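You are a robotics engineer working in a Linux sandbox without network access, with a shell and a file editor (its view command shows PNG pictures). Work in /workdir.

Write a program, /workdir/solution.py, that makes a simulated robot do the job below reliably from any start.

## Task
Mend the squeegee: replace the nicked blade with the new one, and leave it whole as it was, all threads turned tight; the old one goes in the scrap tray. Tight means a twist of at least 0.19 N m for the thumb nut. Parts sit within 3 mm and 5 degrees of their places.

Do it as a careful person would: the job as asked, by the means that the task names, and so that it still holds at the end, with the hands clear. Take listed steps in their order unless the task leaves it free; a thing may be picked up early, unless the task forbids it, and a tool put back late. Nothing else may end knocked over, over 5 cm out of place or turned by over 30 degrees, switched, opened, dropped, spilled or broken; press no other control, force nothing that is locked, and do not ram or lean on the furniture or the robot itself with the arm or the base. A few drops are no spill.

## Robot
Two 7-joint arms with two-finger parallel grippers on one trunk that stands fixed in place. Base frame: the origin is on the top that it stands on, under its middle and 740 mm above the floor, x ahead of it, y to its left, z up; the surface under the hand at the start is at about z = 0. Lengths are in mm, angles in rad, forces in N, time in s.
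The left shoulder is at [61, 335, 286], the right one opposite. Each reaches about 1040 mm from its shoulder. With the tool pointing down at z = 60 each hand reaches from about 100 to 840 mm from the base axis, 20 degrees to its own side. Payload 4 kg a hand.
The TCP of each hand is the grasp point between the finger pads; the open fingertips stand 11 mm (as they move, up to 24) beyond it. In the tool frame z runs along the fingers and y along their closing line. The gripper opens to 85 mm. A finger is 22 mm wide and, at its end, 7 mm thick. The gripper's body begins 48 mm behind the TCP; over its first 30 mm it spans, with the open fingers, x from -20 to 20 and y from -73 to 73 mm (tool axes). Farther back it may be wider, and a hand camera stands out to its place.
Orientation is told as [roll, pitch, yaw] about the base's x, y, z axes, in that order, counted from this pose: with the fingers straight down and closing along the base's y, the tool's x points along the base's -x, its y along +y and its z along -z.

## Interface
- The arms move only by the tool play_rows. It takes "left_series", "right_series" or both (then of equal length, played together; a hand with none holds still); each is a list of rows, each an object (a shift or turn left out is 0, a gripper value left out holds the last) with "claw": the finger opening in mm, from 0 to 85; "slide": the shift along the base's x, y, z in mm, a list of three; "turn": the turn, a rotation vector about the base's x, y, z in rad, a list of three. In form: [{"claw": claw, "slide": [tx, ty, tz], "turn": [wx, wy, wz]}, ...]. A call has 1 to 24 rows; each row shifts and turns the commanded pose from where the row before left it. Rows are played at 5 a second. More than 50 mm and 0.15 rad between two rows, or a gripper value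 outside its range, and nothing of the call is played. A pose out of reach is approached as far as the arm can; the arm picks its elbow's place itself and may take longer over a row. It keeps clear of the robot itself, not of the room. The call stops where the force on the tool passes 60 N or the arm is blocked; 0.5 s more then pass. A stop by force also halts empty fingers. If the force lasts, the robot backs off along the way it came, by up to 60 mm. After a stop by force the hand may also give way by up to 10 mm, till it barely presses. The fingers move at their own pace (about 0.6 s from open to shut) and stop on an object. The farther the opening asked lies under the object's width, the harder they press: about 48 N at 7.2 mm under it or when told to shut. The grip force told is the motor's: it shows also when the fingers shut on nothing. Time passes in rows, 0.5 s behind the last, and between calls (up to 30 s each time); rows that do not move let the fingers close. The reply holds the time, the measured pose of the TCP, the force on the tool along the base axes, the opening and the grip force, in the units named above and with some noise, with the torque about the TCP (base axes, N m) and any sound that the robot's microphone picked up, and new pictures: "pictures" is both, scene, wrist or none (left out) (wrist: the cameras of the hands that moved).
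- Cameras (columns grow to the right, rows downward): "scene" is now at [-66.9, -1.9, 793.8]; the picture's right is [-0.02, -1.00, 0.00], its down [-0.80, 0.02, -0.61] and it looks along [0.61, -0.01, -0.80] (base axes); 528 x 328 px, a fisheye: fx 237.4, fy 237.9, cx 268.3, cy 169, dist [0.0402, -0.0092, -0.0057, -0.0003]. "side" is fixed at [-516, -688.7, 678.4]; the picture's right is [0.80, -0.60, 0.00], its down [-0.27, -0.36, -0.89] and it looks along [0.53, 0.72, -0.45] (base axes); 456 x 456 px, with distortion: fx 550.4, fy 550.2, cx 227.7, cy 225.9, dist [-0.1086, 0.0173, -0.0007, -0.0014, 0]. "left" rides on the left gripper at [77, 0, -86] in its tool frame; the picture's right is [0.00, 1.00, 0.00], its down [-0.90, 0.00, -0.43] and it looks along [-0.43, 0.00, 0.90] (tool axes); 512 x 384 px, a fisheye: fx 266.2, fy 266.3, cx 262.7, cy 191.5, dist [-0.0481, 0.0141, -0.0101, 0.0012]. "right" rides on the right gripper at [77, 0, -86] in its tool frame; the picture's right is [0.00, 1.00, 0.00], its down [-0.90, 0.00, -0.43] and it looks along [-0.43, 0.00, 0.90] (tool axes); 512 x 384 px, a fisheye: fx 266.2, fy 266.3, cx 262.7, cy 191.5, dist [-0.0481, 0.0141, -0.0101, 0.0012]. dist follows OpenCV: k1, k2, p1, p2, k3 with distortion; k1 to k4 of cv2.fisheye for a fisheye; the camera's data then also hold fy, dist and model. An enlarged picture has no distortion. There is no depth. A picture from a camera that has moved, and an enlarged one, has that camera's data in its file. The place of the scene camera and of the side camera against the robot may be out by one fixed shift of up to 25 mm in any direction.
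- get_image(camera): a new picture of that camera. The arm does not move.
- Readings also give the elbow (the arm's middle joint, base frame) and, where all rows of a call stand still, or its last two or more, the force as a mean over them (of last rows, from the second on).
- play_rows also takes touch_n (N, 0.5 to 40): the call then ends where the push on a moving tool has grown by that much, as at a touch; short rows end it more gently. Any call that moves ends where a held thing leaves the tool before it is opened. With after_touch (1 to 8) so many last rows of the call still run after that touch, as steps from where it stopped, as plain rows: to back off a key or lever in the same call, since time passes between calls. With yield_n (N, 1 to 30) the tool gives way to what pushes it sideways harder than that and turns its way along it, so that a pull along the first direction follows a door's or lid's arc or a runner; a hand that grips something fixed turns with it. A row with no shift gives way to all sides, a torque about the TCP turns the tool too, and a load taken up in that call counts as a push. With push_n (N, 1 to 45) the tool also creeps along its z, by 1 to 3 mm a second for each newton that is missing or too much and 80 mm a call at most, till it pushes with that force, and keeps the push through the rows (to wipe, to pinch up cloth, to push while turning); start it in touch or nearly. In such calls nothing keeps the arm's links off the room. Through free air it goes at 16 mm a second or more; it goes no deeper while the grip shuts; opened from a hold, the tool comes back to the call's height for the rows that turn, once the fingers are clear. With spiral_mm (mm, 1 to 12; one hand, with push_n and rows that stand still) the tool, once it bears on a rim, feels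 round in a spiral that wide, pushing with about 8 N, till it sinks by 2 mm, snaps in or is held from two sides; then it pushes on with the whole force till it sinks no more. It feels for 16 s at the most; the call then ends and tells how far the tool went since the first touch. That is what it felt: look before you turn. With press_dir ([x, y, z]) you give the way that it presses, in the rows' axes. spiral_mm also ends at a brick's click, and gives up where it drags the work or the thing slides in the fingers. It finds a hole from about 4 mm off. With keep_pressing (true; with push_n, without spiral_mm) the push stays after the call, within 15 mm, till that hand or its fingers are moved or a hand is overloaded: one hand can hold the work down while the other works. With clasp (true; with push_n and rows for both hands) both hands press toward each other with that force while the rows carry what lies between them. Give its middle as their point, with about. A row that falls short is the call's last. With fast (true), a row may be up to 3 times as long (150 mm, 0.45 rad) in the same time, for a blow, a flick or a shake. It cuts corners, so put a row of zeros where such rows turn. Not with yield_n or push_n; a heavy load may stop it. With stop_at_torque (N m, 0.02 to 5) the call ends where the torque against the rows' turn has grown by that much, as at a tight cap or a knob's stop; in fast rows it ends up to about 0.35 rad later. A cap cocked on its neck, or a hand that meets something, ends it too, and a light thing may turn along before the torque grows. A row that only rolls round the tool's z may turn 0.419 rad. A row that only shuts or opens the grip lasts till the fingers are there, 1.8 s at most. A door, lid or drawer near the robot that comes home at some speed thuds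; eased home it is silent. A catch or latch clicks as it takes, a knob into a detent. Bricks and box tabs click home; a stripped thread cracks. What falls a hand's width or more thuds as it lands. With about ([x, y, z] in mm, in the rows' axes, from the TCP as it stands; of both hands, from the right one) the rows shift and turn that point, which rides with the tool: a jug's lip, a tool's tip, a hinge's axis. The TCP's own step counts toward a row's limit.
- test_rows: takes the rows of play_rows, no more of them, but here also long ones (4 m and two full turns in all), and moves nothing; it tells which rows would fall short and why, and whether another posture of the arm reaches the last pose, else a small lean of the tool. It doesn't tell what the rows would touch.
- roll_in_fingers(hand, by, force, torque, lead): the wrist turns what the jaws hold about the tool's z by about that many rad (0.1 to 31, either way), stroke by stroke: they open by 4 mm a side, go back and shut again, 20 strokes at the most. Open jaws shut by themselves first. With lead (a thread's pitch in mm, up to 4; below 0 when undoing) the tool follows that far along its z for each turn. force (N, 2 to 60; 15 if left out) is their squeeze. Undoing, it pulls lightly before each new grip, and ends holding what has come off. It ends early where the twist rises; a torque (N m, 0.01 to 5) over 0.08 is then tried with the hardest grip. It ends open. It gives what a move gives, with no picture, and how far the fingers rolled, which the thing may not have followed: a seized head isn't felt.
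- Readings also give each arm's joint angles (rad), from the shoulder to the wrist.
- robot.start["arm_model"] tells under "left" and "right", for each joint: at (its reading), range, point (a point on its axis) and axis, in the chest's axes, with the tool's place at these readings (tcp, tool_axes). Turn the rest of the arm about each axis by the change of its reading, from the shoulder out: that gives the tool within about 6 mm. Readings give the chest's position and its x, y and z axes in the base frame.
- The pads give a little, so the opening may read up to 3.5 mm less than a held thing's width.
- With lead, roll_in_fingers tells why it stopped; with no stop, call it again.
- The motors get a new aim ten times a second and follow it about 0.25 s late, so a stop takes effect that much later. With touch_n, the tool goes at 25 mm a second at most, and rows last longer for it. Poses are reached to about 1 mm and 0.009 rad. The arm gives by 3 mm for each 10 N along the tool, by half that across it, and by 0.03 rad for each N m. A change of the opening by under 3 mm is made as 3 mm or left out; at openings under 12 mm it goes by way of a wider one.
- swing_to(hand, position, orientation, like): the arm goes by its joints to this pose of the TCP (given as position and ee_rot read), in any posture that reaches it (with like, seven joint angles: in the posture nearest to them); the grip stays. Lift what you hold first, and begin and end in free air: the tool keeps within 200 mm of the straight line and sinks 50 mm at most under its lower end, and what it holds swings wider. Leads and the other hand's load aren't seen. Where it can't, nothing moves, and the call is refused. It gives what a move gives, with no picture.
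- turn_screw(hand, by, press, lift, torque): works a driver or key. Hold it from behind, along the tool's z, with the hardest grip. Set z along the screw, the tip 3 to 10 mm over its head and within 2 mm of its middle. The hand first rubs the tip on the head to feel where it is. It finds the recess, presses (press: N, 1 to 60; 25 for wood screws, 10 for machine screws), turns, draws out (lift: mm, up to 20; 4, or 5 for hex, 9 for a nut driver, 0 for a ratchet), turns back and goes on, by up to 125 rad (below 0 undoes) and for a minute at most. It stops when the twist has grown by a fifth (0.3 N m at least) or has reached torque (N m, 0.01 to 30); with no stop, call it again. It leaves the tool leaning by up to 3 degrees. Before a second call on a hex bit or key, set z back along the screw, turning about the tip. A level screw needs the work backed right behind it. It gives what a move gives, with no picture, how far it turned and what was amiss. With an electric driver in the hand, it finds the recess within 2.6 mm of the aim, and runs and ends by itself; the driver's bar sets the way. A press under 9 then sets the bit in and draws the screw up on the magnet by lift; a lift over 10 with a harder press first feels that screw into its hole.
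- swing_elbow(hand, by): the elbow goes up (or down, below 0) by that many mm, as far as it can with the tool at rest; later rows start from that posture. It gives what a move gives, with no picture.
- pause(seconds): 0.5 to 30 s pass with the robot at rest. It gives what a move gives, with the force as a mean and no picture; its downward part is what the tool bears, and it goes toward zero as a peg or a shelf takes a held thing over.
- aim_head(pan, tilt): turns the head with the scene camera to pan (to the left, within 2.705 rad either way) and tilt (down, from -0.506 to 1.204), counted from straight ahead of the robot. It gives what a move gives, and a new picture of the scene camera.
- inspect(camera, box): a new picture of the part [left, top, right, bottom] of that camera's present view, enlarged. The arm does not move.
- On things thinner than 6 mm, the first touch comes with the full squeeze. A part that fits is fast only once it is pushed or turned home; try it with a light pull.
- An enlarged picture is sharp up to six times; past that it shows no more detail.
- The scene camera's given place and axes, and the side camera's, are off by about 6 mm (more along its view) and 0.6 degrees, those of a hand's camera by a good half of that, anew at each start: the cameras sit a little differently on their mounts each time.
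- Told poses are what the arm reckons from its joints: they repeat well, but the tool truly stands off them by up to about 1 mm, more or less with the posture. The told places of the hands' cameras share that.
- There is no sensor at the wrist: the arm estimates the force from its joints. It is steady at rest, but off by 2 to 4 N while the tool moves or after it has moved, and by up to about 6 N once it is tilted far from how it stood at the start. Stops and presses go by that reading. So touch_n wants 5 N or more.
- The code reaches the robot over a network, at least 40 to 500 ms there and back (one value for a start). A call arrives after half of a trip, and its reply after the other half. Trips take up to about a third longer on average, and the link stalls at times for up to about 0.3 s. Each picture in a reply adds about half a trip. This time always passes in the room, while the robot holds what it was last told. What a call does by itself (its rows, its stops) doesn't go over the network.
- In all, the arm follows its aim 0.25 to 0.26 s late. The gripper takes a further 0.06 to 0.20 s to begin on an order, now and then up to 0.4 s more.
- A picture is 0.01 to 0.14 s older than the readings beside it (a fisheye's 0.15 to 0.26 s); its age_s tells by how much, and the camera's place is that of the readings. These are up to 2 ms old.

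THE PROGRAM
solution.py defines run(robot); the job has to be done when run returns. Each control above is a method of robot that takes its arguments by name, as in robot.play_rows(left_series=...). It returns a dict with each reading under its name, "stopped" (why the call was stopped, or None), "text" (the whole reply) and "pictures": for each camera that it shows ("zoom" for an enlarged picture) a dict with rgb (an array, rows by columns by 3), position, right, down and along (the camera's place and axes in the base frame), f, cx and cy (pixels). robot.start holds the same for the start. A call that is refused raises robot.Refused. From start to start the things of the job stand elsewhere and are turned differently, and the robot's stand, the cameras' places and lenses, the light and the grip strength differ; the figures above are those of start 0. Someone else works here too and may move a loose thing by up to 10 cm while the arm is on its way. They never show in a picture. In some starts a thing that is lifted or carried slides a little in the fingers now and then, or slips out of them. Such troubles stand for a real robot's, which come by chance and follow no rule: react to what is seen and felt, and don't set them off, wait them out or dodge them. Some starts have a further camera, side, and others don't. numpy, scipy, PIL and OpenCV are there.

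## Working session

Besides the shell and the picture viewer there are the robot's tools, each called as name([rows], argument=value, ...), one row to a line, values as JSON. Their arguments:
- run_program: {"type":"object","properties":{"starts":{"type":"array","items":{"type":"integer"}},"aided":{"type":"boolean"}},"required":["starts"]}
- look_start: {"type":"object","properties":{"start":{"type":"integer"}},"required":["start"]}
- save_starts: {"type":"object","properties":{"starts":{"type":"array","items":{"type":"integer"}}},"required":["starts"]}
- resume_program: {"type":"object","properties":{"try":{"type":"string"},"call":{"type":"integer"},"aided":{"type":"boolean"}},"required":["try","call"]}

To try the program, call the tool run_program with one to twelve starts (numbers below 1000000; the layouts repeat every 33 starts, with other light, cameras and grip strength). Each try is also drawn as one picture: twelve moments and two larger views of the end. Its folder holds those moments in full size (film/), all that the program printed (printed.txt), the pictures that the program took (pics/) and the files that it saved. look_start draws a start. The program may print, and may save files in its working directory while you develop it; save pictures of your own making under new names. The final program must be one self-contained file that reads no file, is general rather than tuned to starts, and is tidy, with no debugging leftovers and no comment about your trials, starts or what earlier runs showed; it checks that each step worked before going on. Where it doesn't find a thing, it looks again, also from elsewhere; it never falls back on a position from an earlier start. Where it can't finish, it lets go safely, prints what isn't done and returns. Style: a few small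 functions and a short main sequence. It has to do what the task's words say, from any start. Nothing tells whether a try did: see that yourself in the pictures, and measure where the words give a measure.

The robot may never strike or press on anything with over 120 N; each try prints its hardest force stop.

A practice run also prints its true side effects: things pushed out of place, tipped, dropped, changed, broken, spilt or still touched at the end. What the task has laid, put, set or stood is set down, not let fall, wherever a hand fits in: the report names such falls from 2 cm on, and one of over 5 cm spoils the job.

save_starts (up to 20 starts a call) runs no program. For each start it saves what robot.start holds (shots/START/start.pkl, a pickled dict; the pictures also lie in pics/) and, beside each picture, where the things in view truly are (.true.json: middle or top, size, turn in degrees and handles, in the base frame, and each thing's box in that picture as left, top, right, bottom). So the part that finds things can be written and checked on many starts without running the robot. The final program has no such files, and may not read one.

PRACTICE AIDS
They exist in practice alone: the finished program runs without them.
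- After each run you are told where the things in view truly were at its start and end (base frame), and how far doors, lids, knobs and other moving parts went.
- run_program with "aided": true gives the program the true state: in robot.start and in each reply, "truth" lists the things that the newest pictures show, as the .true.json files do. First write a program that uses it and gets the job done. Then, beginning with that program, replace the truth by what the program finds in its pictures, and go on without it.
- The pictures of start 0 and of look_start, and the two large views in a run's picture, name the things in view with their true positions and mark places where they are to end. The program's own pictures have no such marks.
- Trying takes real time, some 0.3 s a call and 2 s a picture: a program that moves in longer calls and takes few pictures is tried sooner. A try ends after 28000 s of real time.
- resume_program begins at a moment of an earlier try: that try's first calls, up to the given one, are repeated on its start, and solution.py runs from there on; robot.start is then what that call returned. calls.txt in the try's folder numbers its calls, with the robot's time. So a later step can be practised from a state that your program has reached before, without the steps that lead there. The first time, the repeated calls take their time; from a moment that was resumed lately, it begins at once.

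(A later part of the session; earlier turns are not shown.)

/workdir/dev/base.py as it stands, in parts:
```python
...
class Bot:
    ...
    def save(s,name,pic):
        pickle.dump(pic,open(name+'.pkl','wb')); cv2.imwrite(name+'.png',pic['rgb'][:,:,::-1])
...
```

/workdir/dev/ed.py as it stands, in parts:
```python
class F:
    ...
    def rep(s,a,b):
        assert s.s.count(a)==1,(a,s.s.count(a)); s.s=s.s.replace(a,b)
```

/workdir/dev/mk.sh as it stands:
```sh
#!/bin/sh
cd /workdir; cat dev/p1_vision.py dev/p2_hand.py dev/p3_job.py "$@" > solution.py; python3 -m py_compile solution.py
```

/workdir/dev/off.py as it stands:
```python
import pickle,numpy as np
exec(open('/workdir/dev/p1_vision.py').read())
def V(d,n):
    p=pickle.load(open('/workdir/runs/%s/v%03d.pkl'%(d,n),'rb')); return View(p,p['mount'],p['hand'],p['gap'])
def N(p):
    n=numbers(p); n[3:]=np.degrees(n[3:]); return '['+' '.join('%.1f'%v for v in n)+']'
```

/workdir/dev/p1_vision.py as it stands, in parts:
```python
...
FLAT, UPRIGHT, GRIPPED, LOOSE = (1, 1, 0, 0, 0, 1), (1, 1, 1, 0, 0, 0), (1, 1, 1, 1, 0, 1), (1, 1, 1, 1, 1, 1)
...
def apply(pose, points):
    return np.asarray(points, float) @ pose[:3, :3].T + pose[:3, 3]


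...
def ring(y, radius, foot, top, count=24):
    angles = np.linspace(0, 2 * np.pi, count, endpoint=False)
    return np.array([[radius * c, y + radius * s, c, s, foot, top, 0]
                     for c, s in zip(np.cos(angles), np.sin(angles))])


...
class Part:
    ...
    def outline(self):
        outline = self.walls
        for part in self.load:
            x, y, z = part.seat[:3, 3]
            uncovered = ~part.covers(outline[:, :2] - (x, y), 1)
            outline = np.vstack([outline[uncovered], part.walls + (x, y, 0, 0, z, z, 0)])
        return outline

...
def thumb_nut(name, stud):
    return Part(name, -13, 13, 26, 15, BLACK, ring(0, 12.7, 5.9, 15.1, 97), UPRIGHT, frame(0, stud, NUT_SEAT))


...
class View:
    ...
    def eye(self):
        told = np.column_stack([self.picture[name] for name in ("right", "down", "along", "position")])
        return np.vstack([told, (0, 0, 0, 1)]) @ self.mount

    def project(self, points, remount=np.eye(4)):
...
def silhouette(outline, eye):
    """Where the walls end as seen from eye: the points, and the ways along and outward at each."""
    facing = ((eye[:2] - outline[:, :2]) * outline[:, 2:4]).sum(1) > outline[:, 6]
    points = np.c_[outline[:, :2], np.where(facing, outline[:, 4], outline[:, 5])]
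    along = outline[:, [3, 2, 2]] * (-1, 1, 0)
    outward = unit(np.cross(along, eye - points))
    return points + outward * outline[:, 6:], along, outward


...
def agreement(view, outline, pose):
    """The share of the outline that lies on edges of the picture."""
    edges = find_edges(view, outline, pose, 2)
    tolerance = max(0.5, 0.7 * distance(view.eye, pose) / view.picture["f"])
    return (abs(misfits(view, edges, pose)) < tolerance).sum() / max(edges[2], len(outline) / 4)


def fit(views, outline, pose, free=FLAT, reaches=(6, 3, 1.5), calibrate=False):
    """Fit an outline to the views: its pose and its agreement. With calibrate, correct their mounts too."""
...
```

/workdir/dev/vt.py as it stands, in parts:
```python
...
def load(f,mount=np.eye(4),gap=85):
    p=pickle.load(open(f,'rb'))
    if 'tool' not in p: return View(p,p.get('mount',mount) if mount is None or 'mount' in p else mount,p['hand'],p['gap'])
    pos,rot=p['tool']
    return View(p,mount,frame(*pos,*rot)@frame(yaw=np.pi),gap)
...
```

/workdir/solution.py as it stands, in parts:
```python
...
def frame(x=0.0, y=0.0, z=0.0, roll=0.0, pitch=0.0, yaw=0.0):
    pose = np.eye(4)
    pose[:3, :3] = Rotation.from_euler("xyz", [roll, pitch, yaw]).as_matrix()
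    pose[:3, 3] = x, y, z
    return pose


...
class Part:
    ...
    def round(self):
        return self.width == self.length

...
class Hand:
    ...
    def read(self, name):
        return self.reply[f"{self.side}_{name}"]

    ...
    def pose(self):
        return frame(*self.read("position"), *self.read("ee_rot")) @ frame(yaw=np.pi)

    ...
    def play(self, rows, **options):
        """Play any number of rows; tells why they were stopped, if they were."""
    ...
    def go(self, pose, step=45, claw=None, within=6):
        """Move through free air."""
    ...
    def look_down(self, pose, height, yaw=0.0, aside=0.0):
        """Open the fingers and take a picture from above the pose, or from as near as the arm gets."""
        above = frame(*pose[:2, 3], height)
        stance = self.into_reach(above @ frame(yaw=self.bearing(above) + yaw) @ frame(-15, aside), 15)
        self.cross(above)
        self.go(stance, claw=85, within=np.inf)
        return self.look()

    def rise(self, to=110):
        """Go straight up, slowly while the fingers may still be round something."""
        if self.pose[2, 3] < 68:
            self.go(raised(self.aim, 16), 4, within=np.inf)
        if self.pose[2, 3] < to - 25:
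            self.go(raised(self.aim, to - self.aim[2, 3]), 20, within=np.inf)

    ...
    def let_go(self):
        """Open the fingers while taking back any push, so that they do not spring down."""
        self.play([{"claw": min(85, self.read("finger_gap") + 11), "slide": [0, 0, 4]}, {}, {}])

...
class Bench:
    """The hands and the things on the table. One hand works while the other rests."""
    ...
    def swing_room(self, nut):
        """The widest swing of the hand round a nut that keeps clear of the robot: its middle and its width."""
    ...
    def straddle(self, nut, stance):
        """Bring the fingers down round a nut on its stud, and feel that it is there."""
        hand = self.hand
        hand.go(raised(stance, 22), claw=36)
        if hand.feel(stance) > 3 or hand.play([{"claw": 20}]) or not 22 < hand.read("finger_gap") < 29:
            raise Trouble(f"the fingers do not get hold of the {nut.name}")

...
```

View /tmp/a.png

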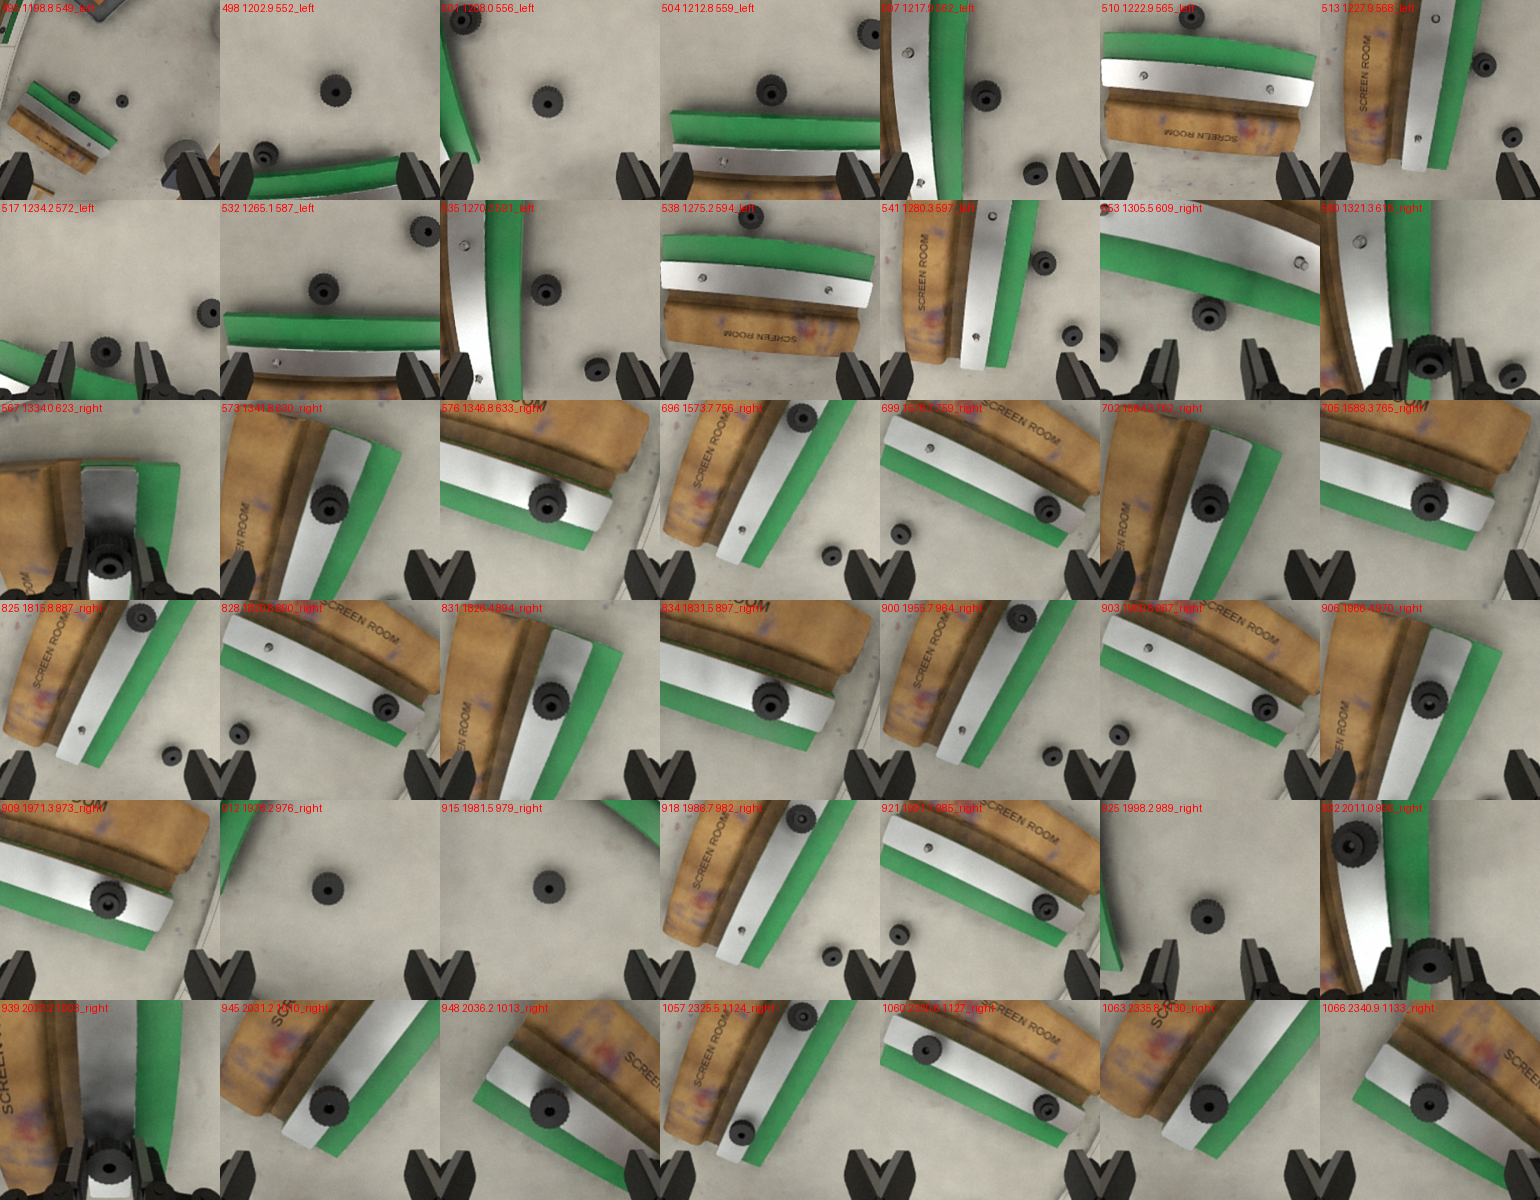

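```bash
cd /workdir/runs; cat > ../dev/sheet.py <<'E'
import glob,json,sys,numpy as np
from PIL import Image,ImageDraw
d,a,b,out=sys.argv[1],int(sys.argv[2]),int(sys.argv[3]),sys.argv[4]
calls=[l.split() for l in open(d+'/calls.txt')]
ic=[(c[0],c[1]) for c in calls if c[3] in('get_image','aim_head')]
fs=sorted((f for f in glob.glob(d+'/pics/*.png')),key=lambda f:int(f.split('/')[-1].split('_')[0]))
fs=[f for f in fs if not f.split('/')[-1].startswith('000')]
S=[(f,c) for f,c in zip(fs,ic) if a<=float(c[1])<=b][:30]
W=Image.new('RGB',(5*288,(len(S)+4)//5*216))
for i,(f,c) in enumerate(S):
    im=Image.open(f).resize((288,216),3); ImageDraw.Draw(im).text((2,2),'%s %s %s'%(*c,f.split('/')[-1][:-4]),fill='red'); W.paste(im,(i%5*288,i//5*216))
W.save(out)
E
python3 ../dev/sheet.py 040_start280 790 930 /tmp/a.png; python3 ../dev/sheet.py 040_start282 1240 1640 /tmp/b.png
```

```text
(no output)
```

View /tmp/a.png

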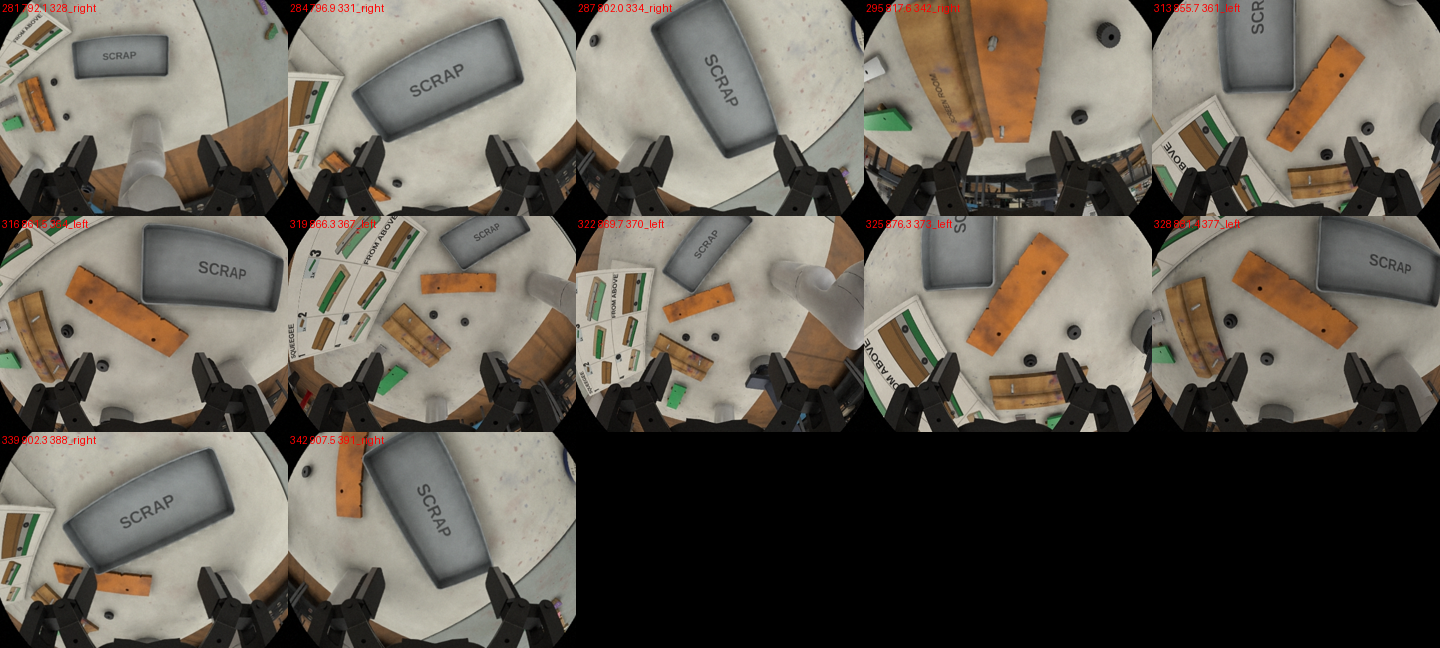

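View /tmp/b.png

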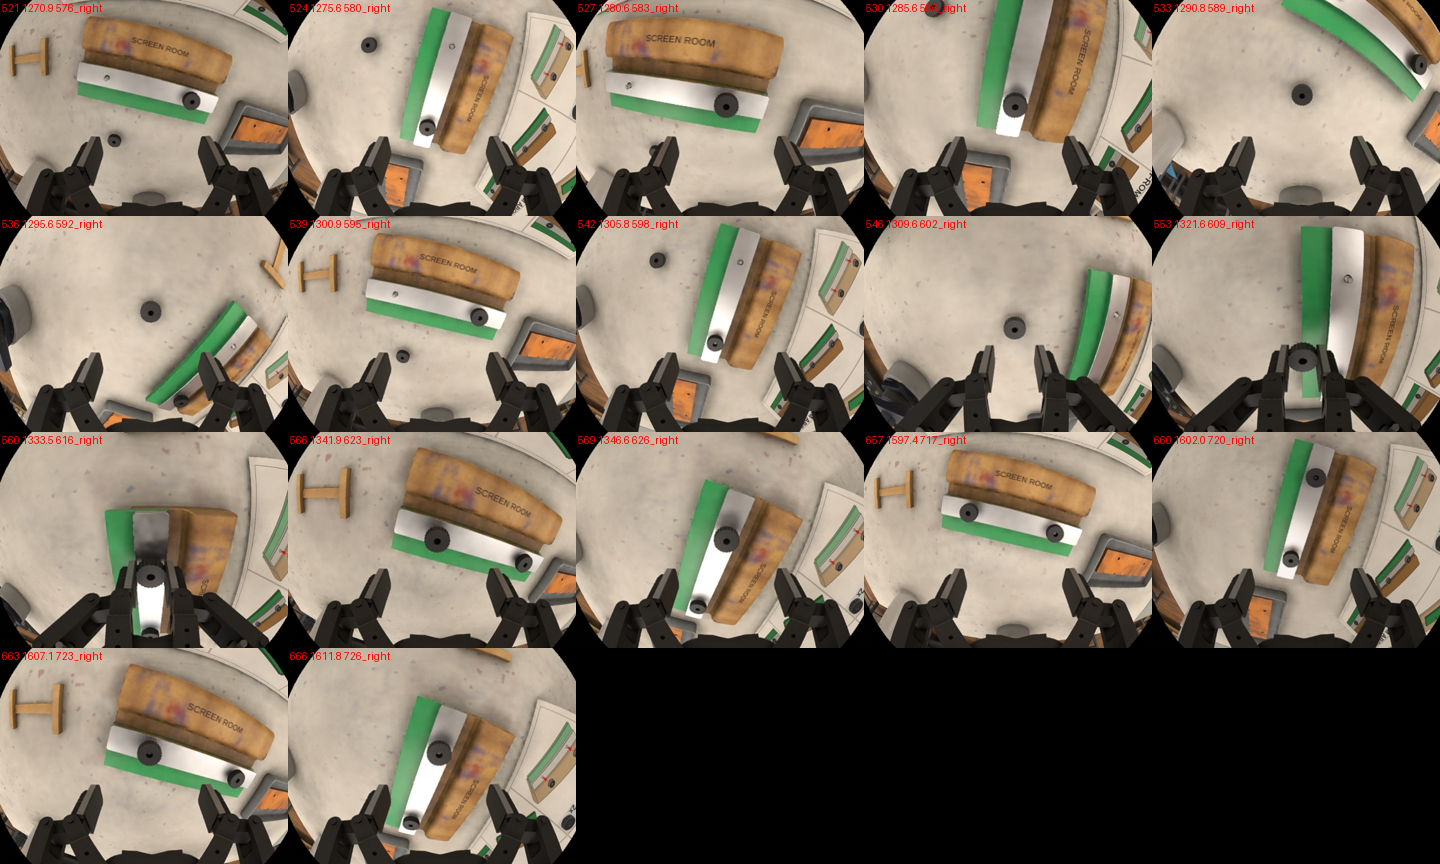

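```bash
cd /workdir; cp solution.py dev/bak/solution_040.py; cat > dev/x3.py <<'E'

def run(robot):
    b=Bench(robot); hand=b.hand=b.hands[1]; nut=b.nuts[0]
    def ang():
        T=robot.get_image(camera='right')['truth']
        n=min((t for t in T if t['name']=='thumb nut'),key=lambda t:np.linalg.norm(t['centre']-nut.pose[:3,3]))
        H=[t for t in T if t['name'] in('squeegee handle','clamp bar')]
        return (n['yaw']-H[0]['yaw'])%360,H[0]['yaw']
    nut.pose=frame(340,-20,29)
    hand.look_down(nut.pose,110); print(ang())
    middle,_=b.swing_room(nut); b.straddle(nut,middle)
    for s in [-1]*2+[1]*9+[-1]*9:
        hand.play([{"claw": 10}, {}, *[{"turn": [0, 0, s*0.21]}] * 2], push_n=11)
        loaded = hand.read("wrist_torque")[2]
        hand.let_go()
        print(s,round(loaded-hand.read("wrist_torque")[2],2),ang())
        hand.go(middle@frame(yaw=np.random.rand()*0.6))
    hand.rise()
E
dev/mk.sh dev/x3.py; sed -n '425,522p' runs/040_start282/calls.txt | awk '{printf "%s:%.0f ", $1, $2-p; p=$2}'
```

```text
425:1005 426:3 427:2 428:3 429:2 430:1 431:0 432:2 433:3 434:2 435:1 436:2 437:1 438:0 439:1 440:2 441:1 442:3 443:1 444:0 445:3 446:1 447:0 448:0 449:2 450:3 451:2 452:13 453:17 454:14 455:14 456:14 457:14 458:14 459:14 460:2 461:1 462:0 463:4 464:3 465:2 466:2 467:1 468:2 469:3 470:1 471:1 472:3 473:1 474:2 475:3 476:1 477:2 478:2 479:1 480:2 481:3 482:1 483:2 484:2 485:1 486:1 487:2 488:1 489:2 490:2 491:1 492:2 493:2 494:1 495:2 496:2 497:1 498:2 499:2 500:1 501:1 502:2 503:1 504:2 505:2 506:1 507:2 508:3 509:1 510:2 511:3 512:1 513:2 514:2 515:1 516:1 517:2 518:1 519:2 520:1 521:0 522:3 
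```

resume_program(try="040_start282", call=673, aided=true)

```text
start 282: the program ran to its end; ended at 1766 s after 93 calls; force stops 0; side effects: none; picture: runs/041_start282/film.png
truly, at the start (base frame, mm): squeegee handle middle [380.0, 36.0, 18.0], turned -98.0 degrees; new blade middle [385.0, 289.0, 17.0], turned -89.0 degrees; clamp bar middle [348.0, 41.0, 25.0], turned -99.0 degrees; thumb nut middle [357.0, 102.0, 36.0], turned -98.0 degrees; thumb nut middle [339.0, -20.0, 36.0], turned -98.0 degrees; nicked blade middle [335.0, 43.0, 16.0], turned -98.0 degrees; scrap top [274.0, -258.0, 4.0], turned -95.0 degrees; blade rest middle [385.0, 289.0, 6.0], turned -89.0 degrees; leaflet middle [579.0, -10.0, 133.0], turned -89.0 degrees; scrap tray middle [274.0, -258.0, 15.0], turned -95.0 degrees
truly, at the end (base frame, mm): squeegee handle middle [381.0, 37.0, 18.0], turned -98.0 degrees; new blade middle [336.0, 44.0, 16.0], turned -98.0 degrees; clamp bar middle [349.0, 42.0, 25.0], turned -98.0 degrees; thumb nut middle [357.0, 103.0, 36.0], turned 94.0 degrees; thumb nut middle [340.0, -19.0, 36.0], turned 40.0 degrees; nicked blade middle [274.0, -259.0, 9.0], turned -95.0 degrees; scrap top [274.0, -258.0, 4.0], turned -95.0 degrees; leaflet middle [579.0, -10.0, 133.0], turned -89.0 degrees; scrap tray middle [274.0, -258.0, 15.0], turned -95.0 degrees; blade rest middle [385.0, 289.0, 6.0], turned -89.0 degrees
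(144.0, -98.0)
-1 0.3 (140.0, -98.0)
-1 0.42 (139.0, -98.0)
1 -0.32 (154.0, -98.0)
1 -0.02 (178.0, -98.0)
1 -0.06 (202.0, -98.0)
1 -0.09 (225.0, -98.0)
1 0.01 (249.0, -98.0)
1 -0.02 (273.0, -98.0)
1 0.01 (297.0, -98.0)
1 -0.02 (321.0, -98.0)
1 0.0 (345.0, -98.0)
-1 0.02 (320.0, -98.0)
-1 0.01 (296.0, -98.0)
-1 0.06 (272.0, -98.0)
-1 -0.03 (248.0, -98.0)
-1 0.0 (224.0, -98.0)
-1 0.03 (200.0, -98.0)
-1 -0.05 (176.0, -98.0)
-1 0.08 (153.0, -98.0)
-1 0.37 (138.0, -98.0)
```

```bash
cd /workdir; dev/mk.sh; cd runs; cat 03[4-79]_*/printed.txt 040_*/printed.txt | grep Setback | sed -E 's/(first|second) //; s/(left|right) //' | cut -c1-90 | sort | uniq -c | sort -rn; grep -h -B4 "TROUBLE grasp something" 03[4-79]_*/log.txt | grep -E "touch|feel" | sed -E 's/ +/ /g; s/\{.touch_n.: 7\}//; s/ j \[[^]]*\]//' | cut -c1-150; grep -l "fingers' way" 03[4-79]_*/printed.txt | cut -d/ -f1 | xargs
```

```text
     17 Setback: the nut is nowhere to be seen.
      7 Setback: the nicked blade is not in the fingers.
      6 Setback: the new blade is not in the fingers.
      6 Setback: the clamp bar is not in the fingers.
      4 Setback: the hand did not get there: out of reach.
      4 Setback: something is in the fingers' way at the clamp bar.
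      3 Setback: the nut is not in the fingers.
      2 Setback: the nut has slid in the fingers.
      2 Setback: the nicked blade is not where it should be.
      1 Setback: the nut has not come off.
      1 Setback: the new blade is not where it should be.
      1 Setback: the clamp bar is not where it should be.
      1 Setback: something is in the fingers' way at the nut.
 370 933.7 . r 10  [383.2, -0.9, 29.9] [0.0, 0.002, -1.461] F [2.3, -0.8, 1.3] Tz 0.09 gap 40.0 0.8 stopped in row 10 (right hand): the force on the t
 370 933.7 feel right [382.6 -0.9 23.5 0.0 0.0 96.3] -> 6.44 
039_start272
```

```bash
cd /workdir/runs; python3 ../dev/sheet.py 040_start287 590 1130 /tmp/a.png; python3 - <<'E'
import glob,json
for d in ('040_start282','040_start285','040_start287'):
    calls=[l.split() for l in open(d+'/calls.txt')]
    ic=[(c[0],c[1]) for c in calls if c[3] in('get_image','aim_head')]
    fs=sorted((f for f in glob.glob(d+'/pics/*.png')),key=lambda f:int(f.split('/')[-1].split('_')[0]))
    fs=[f for f in fs if not f.split('/')[-1].startswith('000')]
    print(d,' '.join('%s@%d:%s%d'%(c[0],float(c[1]),f.split('_')[-1][0],json.load(open(f[:-3]+'json'))['position'][2]) for f,c in zip(fs,ic) if 560<float(c[1])<1150))
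E
```

```text
040_start282 176@575:l184 179@580:l183 183@588:l202 189@596:l157 197@611:l232 200@616:l232 203@621:l232 206@626:l231 210@634:l200 222@661:l232 225@667:l232 228@672:l232 231@676:l232 234@682:l242 237@687:l242 241@692:l175 253@718:l231 256@723:l232 259@728:l243 262@733:l243 269@745:l232 272@749:l232 275@755:l231 278@760:l231 282@766:l176 289@780:l154 297@793:l231 300@797:l231 311@816:r232 314@822:r232 321@832:r232 324@837:r233 332@850:r167 347@878:r232 350@883:r232 353@887:r427 356@890:r427 359@898:r232 362@903:r233 365@909:r232 368@914:r232 371@918:r232 374@923:r232 377@929:r232 380@933:r232 383@938:r232 386@942:r232 390@946:r166 397@961:r158 405@975:r232 408@980:r232 411@985:r184 414@989:r183 417@995:r232 420@999:r231 424@1003:r167 431@1015:r157 438@1027:r146 444@1035:r183 447@1040:r183
040_start285 210@601:r183 213@606:r183 217@611:r202 223@619:r157 231@636:r231 234@640:r231 237@644:r231 240@648:r231 244@656:r187 256@679:r231 259@683:r232 262@687:r232 265@692:r231 272@704:r243 275@708:r243 287@728:l187 307@772:r232 310@777:r232 313@782:r242 316@786:r242 323@797:r231 326@801:r232 329@806:r231 332@810:r231 336@814:r187 353@848:r232 356@853:r233 359@857:r427 362@859:r427 365@865:r233 368@870:r232 371@874:r232 374@879:r233 378@882:r205 385@893:r166 393@908:r232 396@912:r231 399@917:r231 402@921:r232 405@925:r231 408@930:r232 412@935:r165 427@960:r232 430@964:r233 433@968:r231 436@972:r233 448@993:l166 455@1007:l159 463@1019:l232 466@1023:l232 469@1028:l183 472@1032:l183 475@1036:l232 478@1040:l232 482@1044:l168 489@1055:l157 496@1065:l147 502@1072:l183 505@1076:l183
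040_start287 178@562:l183 181@566:l182 185@572:l202 191@580:l157 199@595:l232 202@599:l231 205@604:l232 208@608:l232 212@614:l200 224@639:l231 227@643:l231 230@648:l231 233@652:l232 244@671:r243 247@676:r242 260@695:l187 280@739:r232 283@744:r232 286@749:r243 289@753:r243 301@772:l231 304@776:l231 311@788:l232 314@792:l232 322@803:l151 329@818:l129 337@830:l232 340@834:l231 352@857:r232 355@861:r232 362@871:r231 365@875:r232 369@879:r167 384@905:r232 387@909:r232 390@913:r427 393@916:r427 396@923:r232 399@928:r232 406@938:r233 409@942:r232 417@955:r167 424@970:r158 432@983:r232 435@988:r232 438@992:r184 441@997:r184 444@1001:r231 447@1006:r232 451@1009:r167 458@1020:r158 465@1031:r147 471@1040:r184 474@1044:r184
```

View /tmp/a.png

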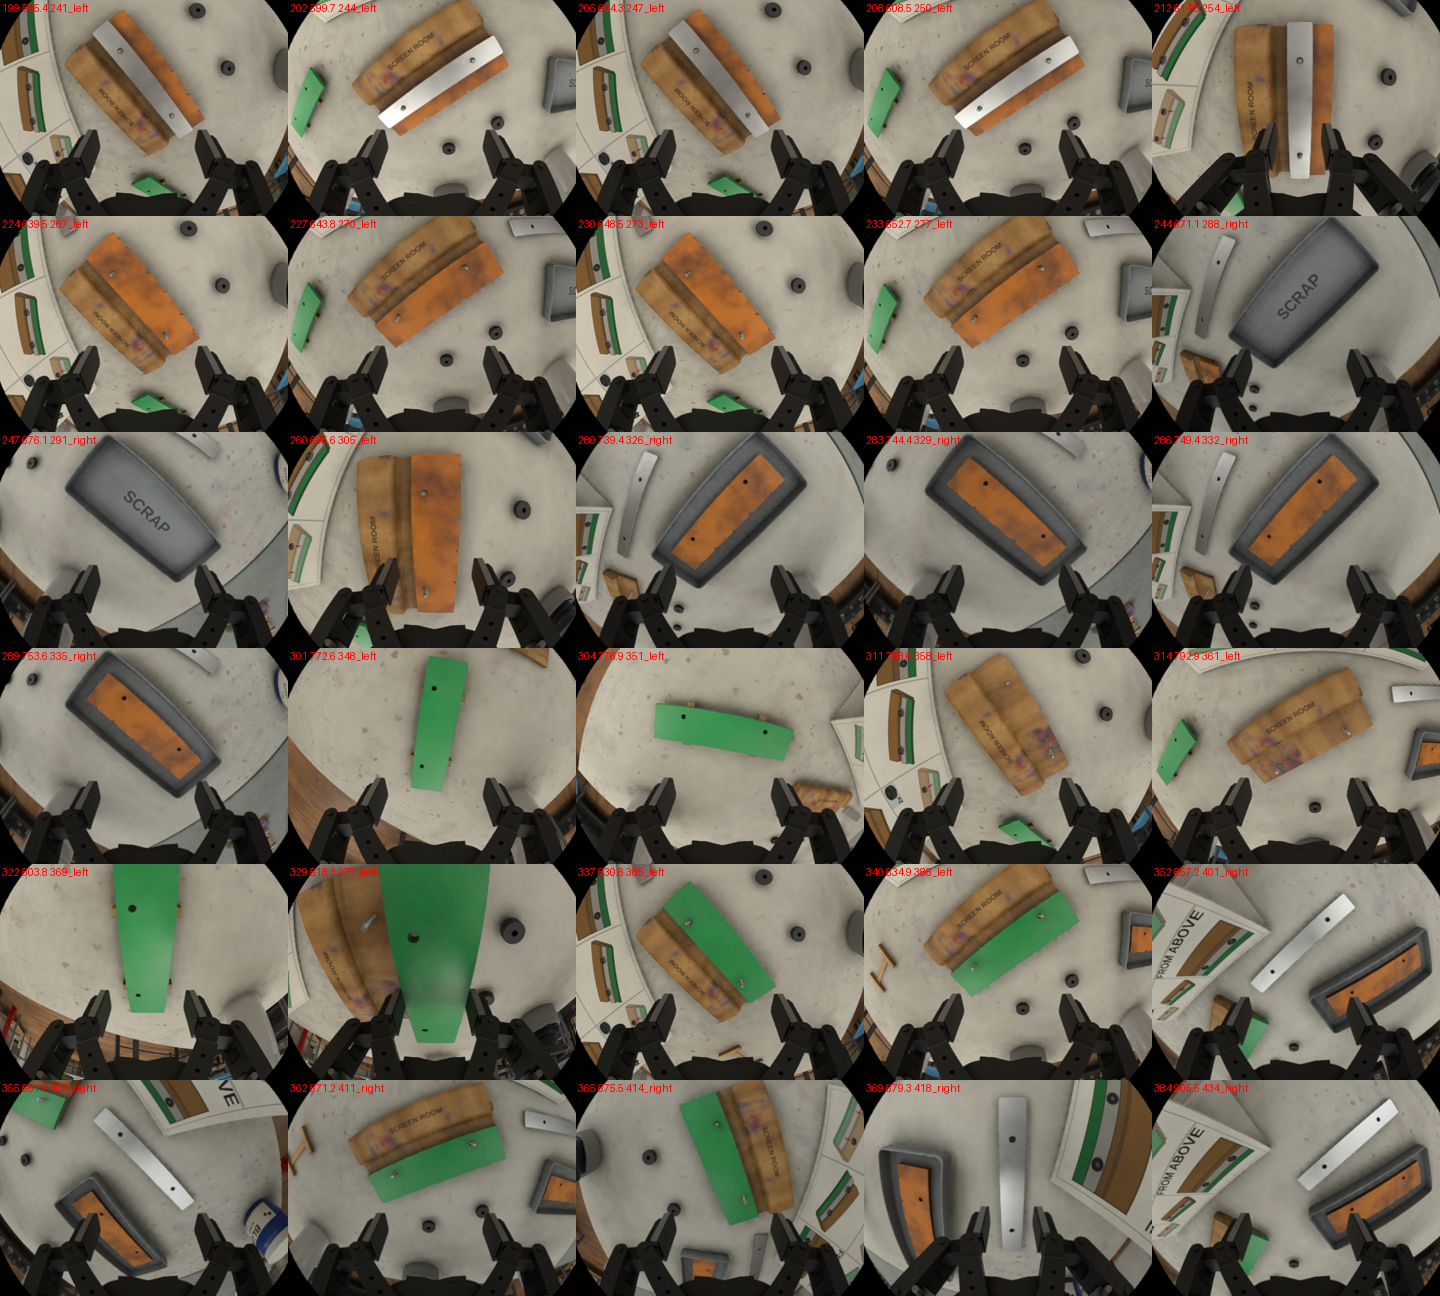

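```bash
cd /workdir/runs; python3 - <<'E'
import glob,re
n=0
for d in sorted(glob.glob('0*_start*')):
    try: L=open(d+'/log.txt').read().split('\n')
    except: continue
    for i,l in enumerate(L):
        m=re.search(r'TROUBLE \w+ the (\w+ nut) is not in the fingers',l)
        if m:
            ms=[re.search(r'-> \(([\d.\-]+),\[(.*?)\]',k) for k in L[i:i+150] if 'measure '+m[1] in k][:4]
            ms=[(float(x[1]),float(x[2].split()[2])) for x in ms if x]
            good=[x for x in ms if x[0]>0.6]
            print(d,'inj' if any('INJECT' in k for k in L[i-4:i]) else 'nat',good[0] if good else ('LOST',ms),end=' | ')
E
```

```text
022_start17 inj (1.01, -0.4) | 022_start17 inj (1.01, 0.1) | 022_start17 inj ('LOST', [(0.02, 0.0), (0.54, 21.7), (0.43, 0.0), (0.28, 1.0)]) | 022_start17 inj (1.0, -4.5) | 022_start17 inj (1.01, -5.2) | 022_start17 inj (1.0, -5.4) | 022_start17 inj (1.0, 16.3) | 022_start20 inj ('LOST', [(0.02, 0.0), (0.56, 17.1), (0.41, 1.1), (0.49, 1.6)]) | 022_start21 inj (1.01, -4.4) | 022_start21 inj (1.0, 34.8) | 022_start21 inj (1.0, -4.3) | 022_start21 inj (1.01, -4.0) | 022_start21 inj (1.0, -4.2) | 022_start21 inj (1.01, 1.4) | 022_start21 inj (1.01, 0.6) | 022_start21 inj (1.02, -4.4) | 022_start21 inj (1.0, -3.9) | 022_start21 inj (1.0, -4.5) | 022_start21 inj (1.01, -4.5) | 022_start23 inj (0.91, 1.6) | 022_start25 inj ('LOST', [(0.27, -15.5), (0.44, 4.0), (0.34, 3.0), (0.19, -1.3)]) | 022_start25 inj (1.01, 0.2) | 022_start26 inj (0.99, -5.1) | 022_start26 inj (0.98, -5.1) | 022_start26 inj (1.01, -5.4) | 022_start27 inj (1.02, -0.1) | 023_start97 nat (1.0, 0.5) | 024_start86 nat (1.02, -0.2) | 026_start46 nat (1.02, 0.9) | 028_start108 inj (0.98, -5.3) | 028_start110 inj (1.01, 16.4) | 028_start113 inj (1.01, 35.6) | 028_start80 inj (0.65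, 22.7) | 028_start80 inj (1.01, 29.4) | 028_start99 inj (1.01, 0.1) | 028_start99 inj (1.01, -5.3) | 029_start108 nat (1.0, 51.6) | 029_start108 nat (1.01, 51.5) | 029_start108 nat (1.02, 52.3) | 029_start108 nat (1.01, 52.7) | 029_start108 nat (1.02, 54.3) | 029_start108 nat (1.02, 54.5) | 029_start108 nat (1.01, 55.6) | 029_start108 nat (1.01, 55.3) | 029_start108 nat (1.01, 56.5) | 029_start108 nat ('LOST', []) | 029_start110 nat (1.01, 51.0) | 029_start110 nat (1.02, 51.4) | 029_start110 nat (1.01, 51.9) | 029_start110 nat (1.01, 52.4) | 029_start110 nat (1.02, 53.5) | 029_start110 nat (0.99, 53.9) | 029_start110 nat (1.0, 54.8) | 029_start110 nat (1.02, 55.5) | 029_start110 nat (1.01, 56.0) | 029_start110 nat ('LOST', []) | 029_start113 nat (1.0, 52.0) | 029_start113 nat (0.98, 52.9) | 029_start113 nat (1.0, 53.5) | 029_start113 nat (1.0, 54.1) | 029_start113 nat (1.01, 54.2) | 029_start113 nat (1.0, 55.3) | 029_start113 nat (0.99, 56.0) | 029_start113 nat (0.99, 56.8) | 029_start113 nat (1.0, 57.2) | 029_start113 nat ('LOST', []) | 029_start140 nat (1.01, 51.1) | 029_start140 nat (1.02, 51.9) | 029_start140 nat (1.0, 52.4) | 029_start140 nat (1.02, 52.9) | 029_start140 nat (1.02, 54.0) | 029_start140 nat (0.98, 55.1) | 029_start140 nat (1.02, 55.3) | 029_start140 nat (1.0, 56.3) | 029_start140 nat (0.99, 56.5) | 029_start140 nat ('LOST', []) | 029_start141 nat (1.0, 51.6) | 029_start141 nat (1.0, 52.2) | 029_start141 nat (1.0, 52.3) | 029_start141 nat (1.0, 53.5) | 029_start141 nat (0.98, 53.8) | 029_start141 nat (1.01, 54.6) | 029_start141 nat (1.02, 55.1) | 029_start141 nat (1.0, 56.3) | 029_start141 nat (1.0, 56.2) | 029_start141 nat ('LOST', []) | 029_start142 nat (1.02, 51.0) | 029_start142 nat (1.01, 51.7) | 029_start142 nat (1.0, 52.1) | 029_start142 nat (0.97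, 52.9) | 029_start142 nat (1.0, 53.1) | 029_start142 nat (1.0, 53.9) | 029_start142 nat (0.99, 54.9) | 029_start142 nat (1.0, 55.7) | 029_start142 nat (0.96, 56.3) | 029_start142 nat ('LOST', []) | 029_start143 nat (1.01, 51.0) | 029_start143 nat (0.97, 51.8) | 029_start143 nat (1.02, 51.9) | 029_start143 nat (1.0, 53.5) | 029_start143 nat (0.99, 53.8) | 029_start143 nat (0.99, 54.4) | 029_start143 nat (1.01, 55.1) | 029_start143 nat (1.0, 56.0) | 029_start143 nat (1.01, 56.4) | 029_start143 nat ('LOST', []) | 029_start96 nat (0.96, 51.0) | 029_start96 nat (0.97, 51.5) | 029_start96 nat (0.98, 52.5) | 029_start96 nat (1.02, 52.7) | 029_start96 nat (1.02, 53.5) | 029_start96 nat (1.01, 53.5) | 029_start96 nat (0.98, 54.8) | 029_start96 nat (0.99, 55.9) | 029_start96 nat (0.97, 55.3) | 029_start96 nat ('LOST', []) | 030_start96 inj (0.96, -0.4) | 034_start198 nat (1.0, 0.2) | 034_start204 nat (1.01, 0.4) | 037_start240 nat (1.01, 0.8) | 
```

```bash
cd /workdir; cat dev/x2.py; cat dev/ed.py; grep -n ">> take_off\|>> scrap\|>> land \|>> tighten\|>> mount" runs/039_start265/log.txt | cut -c1-110 | head -20
```

```text
def experiment(robot):
    global INJECT
    INJECT=0
    b=Bench(robot); rng=np.random.default_rng(); g0=Hand.grasp; st={'arm':0}
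    def g(self,part,grip):
        g0(self,part,grip)
        if st['arm']:
            st['arm']=0
            if part in b.handle.load: _S['drop']=rng.uniform(25,110)
            else: _S['drop']=46+np.linalg.norm((part.pose-b.handle.pose@frame(-40))[:2,3])+40-rng.uniform(5,90)
    Hand.grasp=g
    if not (b.achieve(b.survey) and all(b.achieve(b.take_off,n) for n in b.nuts)): return
    for i in range(8):
        st['arm']=1
        ok=b.achieve(b.mount if i%2 else b.take_off,b.bar)
        log('ROUND',i,ok,b.setbacks)
        if not ok: break
    b.recover()
class F:
    def __init__(s,f): s.f='/workdir/dev/'+f; s.s=open(s.f).read()
    def __enter__(s): return s
    def __exit__(s,t,*a):
        if t is None: open(s.f,'w').write(s.s)
    def sub(s,a,b,new):
        i=s.s.index(a); j=s.s.index(b,i) if b else len(s.s); s.s=s.s[:i]+new+s.s[j:]
    def rep(s,a,b):
        assert s.s.count(a)==1,(a,s.s.count(a)); s.s=s.s.replace(a,b)
99: 120  212.6 >> take_off first nut
148: 164  406.7 >> land [342.2 -140.3 0.0 0.0 0.0 15.2]
157: 169  419.1 >> take_off second nut
207: 214  613.0 >> land [134.2 83.7 0.0 0.0 0.0 15.1]
216: 219  624.9 >> take_off clamp bar
238: 239  654.6 >> land [422.2 -236.3 0.0 0.0 0.0 -2.2]
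247: 244  669.1 >> scrap nicked blade
292: 294  744.8 >> land [249.3 -288.6 4.0 0.0 0.0 8.3]
301: 299  759.1 >> scrap nicked blade
317: 323  789.3 >> mount new blade
351: 354  843.7 >> land [273.2 46.1 12.0 0.0 0.0 15.2]
360: 359  853.4 >> mount new blade
366: 365  861.5 >> mount clamp bar
403: 400  914.5 >> land [273.2 46.5 21.0 0.0 0.0 15.0]
412: 405  923.0 >> mount clamp bar
418: 411  931.3 >> tighten first nut
419: 411  931.3 >> mount first nut
451: 437  970.6 >> land [289.4 -13.4 34.6 0.0 0.0 14.9]
462: 444  978.8 >> tighten first nut
463: 444  978.8 >> mount first nut
```

```bash
cd /workdir/dev; cp p1_vision.py bak/p1_040.py; cp p2_hand.py bak/p2_040.py; cp p3_job.py bak/p3_040.py; python3 - <<'E'
exec(open('ed.py').read())
with F('p1_vision.py') as f:
    f.rep('''    points = np.c_[outline[:, :2], np.where(facing, outline[:, 4], outline[:, 5])]
''','''    points = np.c_[outline[:, :2], np.where(facing == (eye[2] > outline[:, 4]), outline[:, 4], outline[:, 5])]
''')
E
nproc; cat > n1.py <<'E'
exec(open('/workdir/dev/off.py').read())
import glob,re,sys,time
from multiprocessing import Pool
nut=thumb_nut('n',62); W=(12,8,5,3,1.5)
def cases():
    for f in sorted(glob.glob('/workdir/runs/0[23]*_start*/m*.pkl')):
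        m=pickle.load(open(f,'rb'))
        if 'nut' in m['part']: yield f.split('/')[-2],m
def do(c):
    d,m=c
    vs=[V(d,n) for n in m['views']]; g=m['guess']; head=frame(*apply(g,(0,0,10.5)))
    R=[fit(vs,nut.outline,head@frame(pitch=p,yaw=y)@frame(z=-10.5),LOOSE,W)[::-1] for p,y in product((0.8,1.4),np.arange(6)*np.pi/3)]
    a,p=max(R,key=first)
    return d,m['views'][0],round(m['result'][0],2),round(a,2),apply(p,(0,0,10.5)).round(),round(np.degrees(np.arccos(p[2,2]))),sum(r[0]>a-0.08 for r in R)
if __name__=='__main__':
    C=list(cases()); print(len(C),sorted({d[:3] for d,_ in C}))
    print('upright',np.histogram([m['result'][0] for _,m in C],np.arange(0,1.11,0.1))[0])
    C=[c for c in C if c[1]['result'][0]<0.85]; print(len(C)); t=time.time()
    with Pool(4) as P: R=P.map(do,C)
    print(time.time()-t,np.histogram([r[3] for r in R],np.arange(0,1.11,0.1))[0])
    for r in R:
        if r[3]>0.62: print(*r)
E
OMP_NUM_THREADS=1 timeout 560 python3 n1.py | cut -c1-120 | head -70
```

```text
2
1232 ['022', '023', '024', '026', '028', '029', '030', '032', '033', '034', '035', '036', '037', '039']
upright [ 27  16  17   4   5  13  20   1   0 354 775]
103
112.15575361251831 [ 8  8  6  5 11  9 20  7 11 15  3]
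022_start17 88 0.54 0.8 [ 262. -112.   33.] 38 2
022_start17 90 0.43 1.0 [193. -35.  10.] 1 9
022_start17 94 0.28 0.98 [194. -35.  11.] 6 9
022_start17 96 0.56 0.99 [194. -35.  10.] 5 7
022_start17 144 0.02 0.94 [ 259. -117.   33.] 12 4
022_start20 44 0.56 0.63 [214. -38.  27.] 27 7
022_start20 46 0.41 0.96 [342. -76.  11.] 5 2
022_start20 50 0.49 0.98 [342. -76.  11.] 2 7
022_start20 52 0.6 0.99 [342. -76.  11.] 4 7
022_start20 198 0.02 0.99 [ 180. -222.   10.] 2 10
022_start20 202 0.7 0.98 [ 180. -222.   11.] 3 6
022_start20 230 0.66 0.66 [213. -34.  27.] 30 7
022_start20 235 0.63 0.63 [214. -35.  28.] 29 9
022_start20 238 0.64 0.68 [214. -35.  28.] 28 8
022_start20 243 0.64 0.63 [214. -34.  27.] 15 10
022_start20 246 0.67 0.65 [214. -35.  28.] 31 9
022_start20 251 0.65 0.66 [214. -34.  27.] 28 9
022_start20 254 0.63 0.67 [214. -34.  27.] 15 10
022_start20 259 0.61 0.67 [214. -34.  27.] 28 2
022_start20 262 0.67 0.68 [213. -34.  26.] 9 8
022_start20 267 0.64 0.69 [214. -35.  28.] 29 3
022_start20 270 0.63 0.65 [214. -35.  28.] 28 9
022_start20 275 0.66 0.68 [214. -34.  26.] 29 10
022_start20 278 0.69 0.71 [214. -35.  27.] 137 5
022_start20 283 0.62 0.64 [214. -34.  27.] 15 9
022_start20 286 0.61 0.66 [213. -35.  27.] 43 7
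022_start20 291 0.65 0.64 [214. -34.  27.] 30 10
022_start20 294 0.65 0.69 [213. -35.  27.] 29 5
022_start20 299 0.63 0.64 [213. -34.  27.] 21 6
022_start20 302 0.64 0.63 [210. -40.  38.] 117 11
022_start21 47 0.02 0.9 [196.  98.  45.] 10 2
022_start21 150 0.59 0.77 [175. -50.  18.] 84 1
022_start21 154 0.53 0.82 [174. -49.  15.] 90 1
022_start21 193 0.14 0.82 [174. -49.  15.] 89 1
022_start21 196 0.52 0.77 [174. -49.  16.] 90 3
022_start21 198 0.55 0.76 [174. -49.  16.] 85 2
022_start21 200 0.58 0.84 [174. -50.  16.] 86 2
022_start21 204 0.55 0.82 [174. -49.  15.] 90 1
022_start25 33 0.44 0.99 [252.  27.  11.] 45 8
022_start25 35 0.34 0.99 [251.  27.  11.] 6 6
022_start25 39 0.19 0.99 [251.  27.  10.] 2 9
022_start25 41 0.01 1.0 [251.  27.  10.] 4 8
022_start26 41 0.3 0.89 [175. -97.   6.] 7 1
024_start86 90 0.25 1.0 [270. 244.  11.] 2 8
028_start113 57 0.02 0.98 [216. 280.  46.] 46 1
028_start80 56 0.65 0.88 [221. 131.  34.] 28 4
034_start207 93 0.02 0.9 [405. 210.  41.] 10 1
034_start207 120 0.02 0.93 [405. 210.  42.] 10 1
034_start207 147 0.22 0.71 [405. 210.  41.] 21 1
034_start207 174 0.02 0.88 [405. 210.  41.] 8 1
034_start207 201 0.23 0.79 [405. 210.  41.] 19 1
034_start207 228 0.25 0.89 [405. 210.  41.] 10 1
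034_start207 255 0.25 0.81 [405. 210.  41.] 20 1
034_start207 282 0.02 0.88 [405. 210.  41.] 8 1
034_start207 309 0.23 0.77 [405. 210.  41.] 18 1
```

```bash
cd /workdir/dev; cat > n2.py <<'E'
from n1 import *
C=[c for c in cases() if c[1]['result'][0]>0.85]
D=[c for c in C if c[1]['result'][1][2,3]<-3]; U=[c for c in C if c[0][:3] in('034','035','036','037','039') and c[1]['result'][1][2,3]>-3]
flip=frame(z=21,pitch=np.pi); print(len(D),len(U))
for r in (6,6.5,7,7.5,8):
    print(r,[np.round(np.mean([np.mean([agreement(V(d,n),ring(0,r,0,t,48),m['result'][1]@flip) for n in m['views']]) for d,m in D[::2]]),2) for t in (0,5.9)])
for t in (0,5.9):
  col=ring(0,7,0,t,48)
  for name,S in(('down',D),('up',U[::3])):
    a=np.array([[np.mean([agreement(V(d,n),col,m['result'][1]@f) for n in m['views']]) for f in (np.eye(4),flip)] for d,m in S])
    print(t,name,np.percentile(a,[0,5,50,95,100],axis=0).T.round(2).tolist())
from PIL import Image
ims=[]
for d,n,c in (('022_start21',154,(174,-49,15)),('022_start20',246,(214,-35,28)),('028_start113',57,(216,280,46)),('022_start17',88,(262,-112,33)),('028_start80',56,(221,131,34)),('022_start25',33,(252,27,11))):
    for k in (0,1):
        v=V(d,n+k); x,y=v.project(np.array(c,float)); ims.append(np.array(Image.fromarray(v.picture['rgb']).crop((int(x)-40,int(y)-40,int(x)+40,int(y)+40)).resize((200,200),3)))
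Image.fromarray(np.vstack([np.hstack(ims[::2]),np.hstack(ims[1::2])])).save('/tmp/a.png')
E
OMP_NUM_THREADS=1 python3 n2.py
```

```text
28 515
6 [np.float64(0.09), np.float64(0.42)]
6.5 [np.float64(0.44), np.float64(0.38)]
7 [np.float64(0.57), np.float64(0.28)]
7.5 [np.float64(0.39), np.float64(0.4)]
8 [np.float64(0.14), np.float64(0.39)]
0 down [[0.18, 0.2, 0.27, 0.37, 0.41], [0.45, 0.46, 0.6, 0.73, 0.75]]
0 up [[0.1, 0.16, 0.26, 0.43, 0.55], [0.0, 0.0, 0.01, 0.17, 0.24]]
5.9 down [[0.18, 0.2, 0.29, 0.38, 0.41], [0.12, 0.16, 0.29, 0.41, 0.44]]
5.9 up [[0.15, 0.23, 0.33, 0.5, 0.58], [0.0, 0.0, 0.02, 0.26, 0.38]]
```

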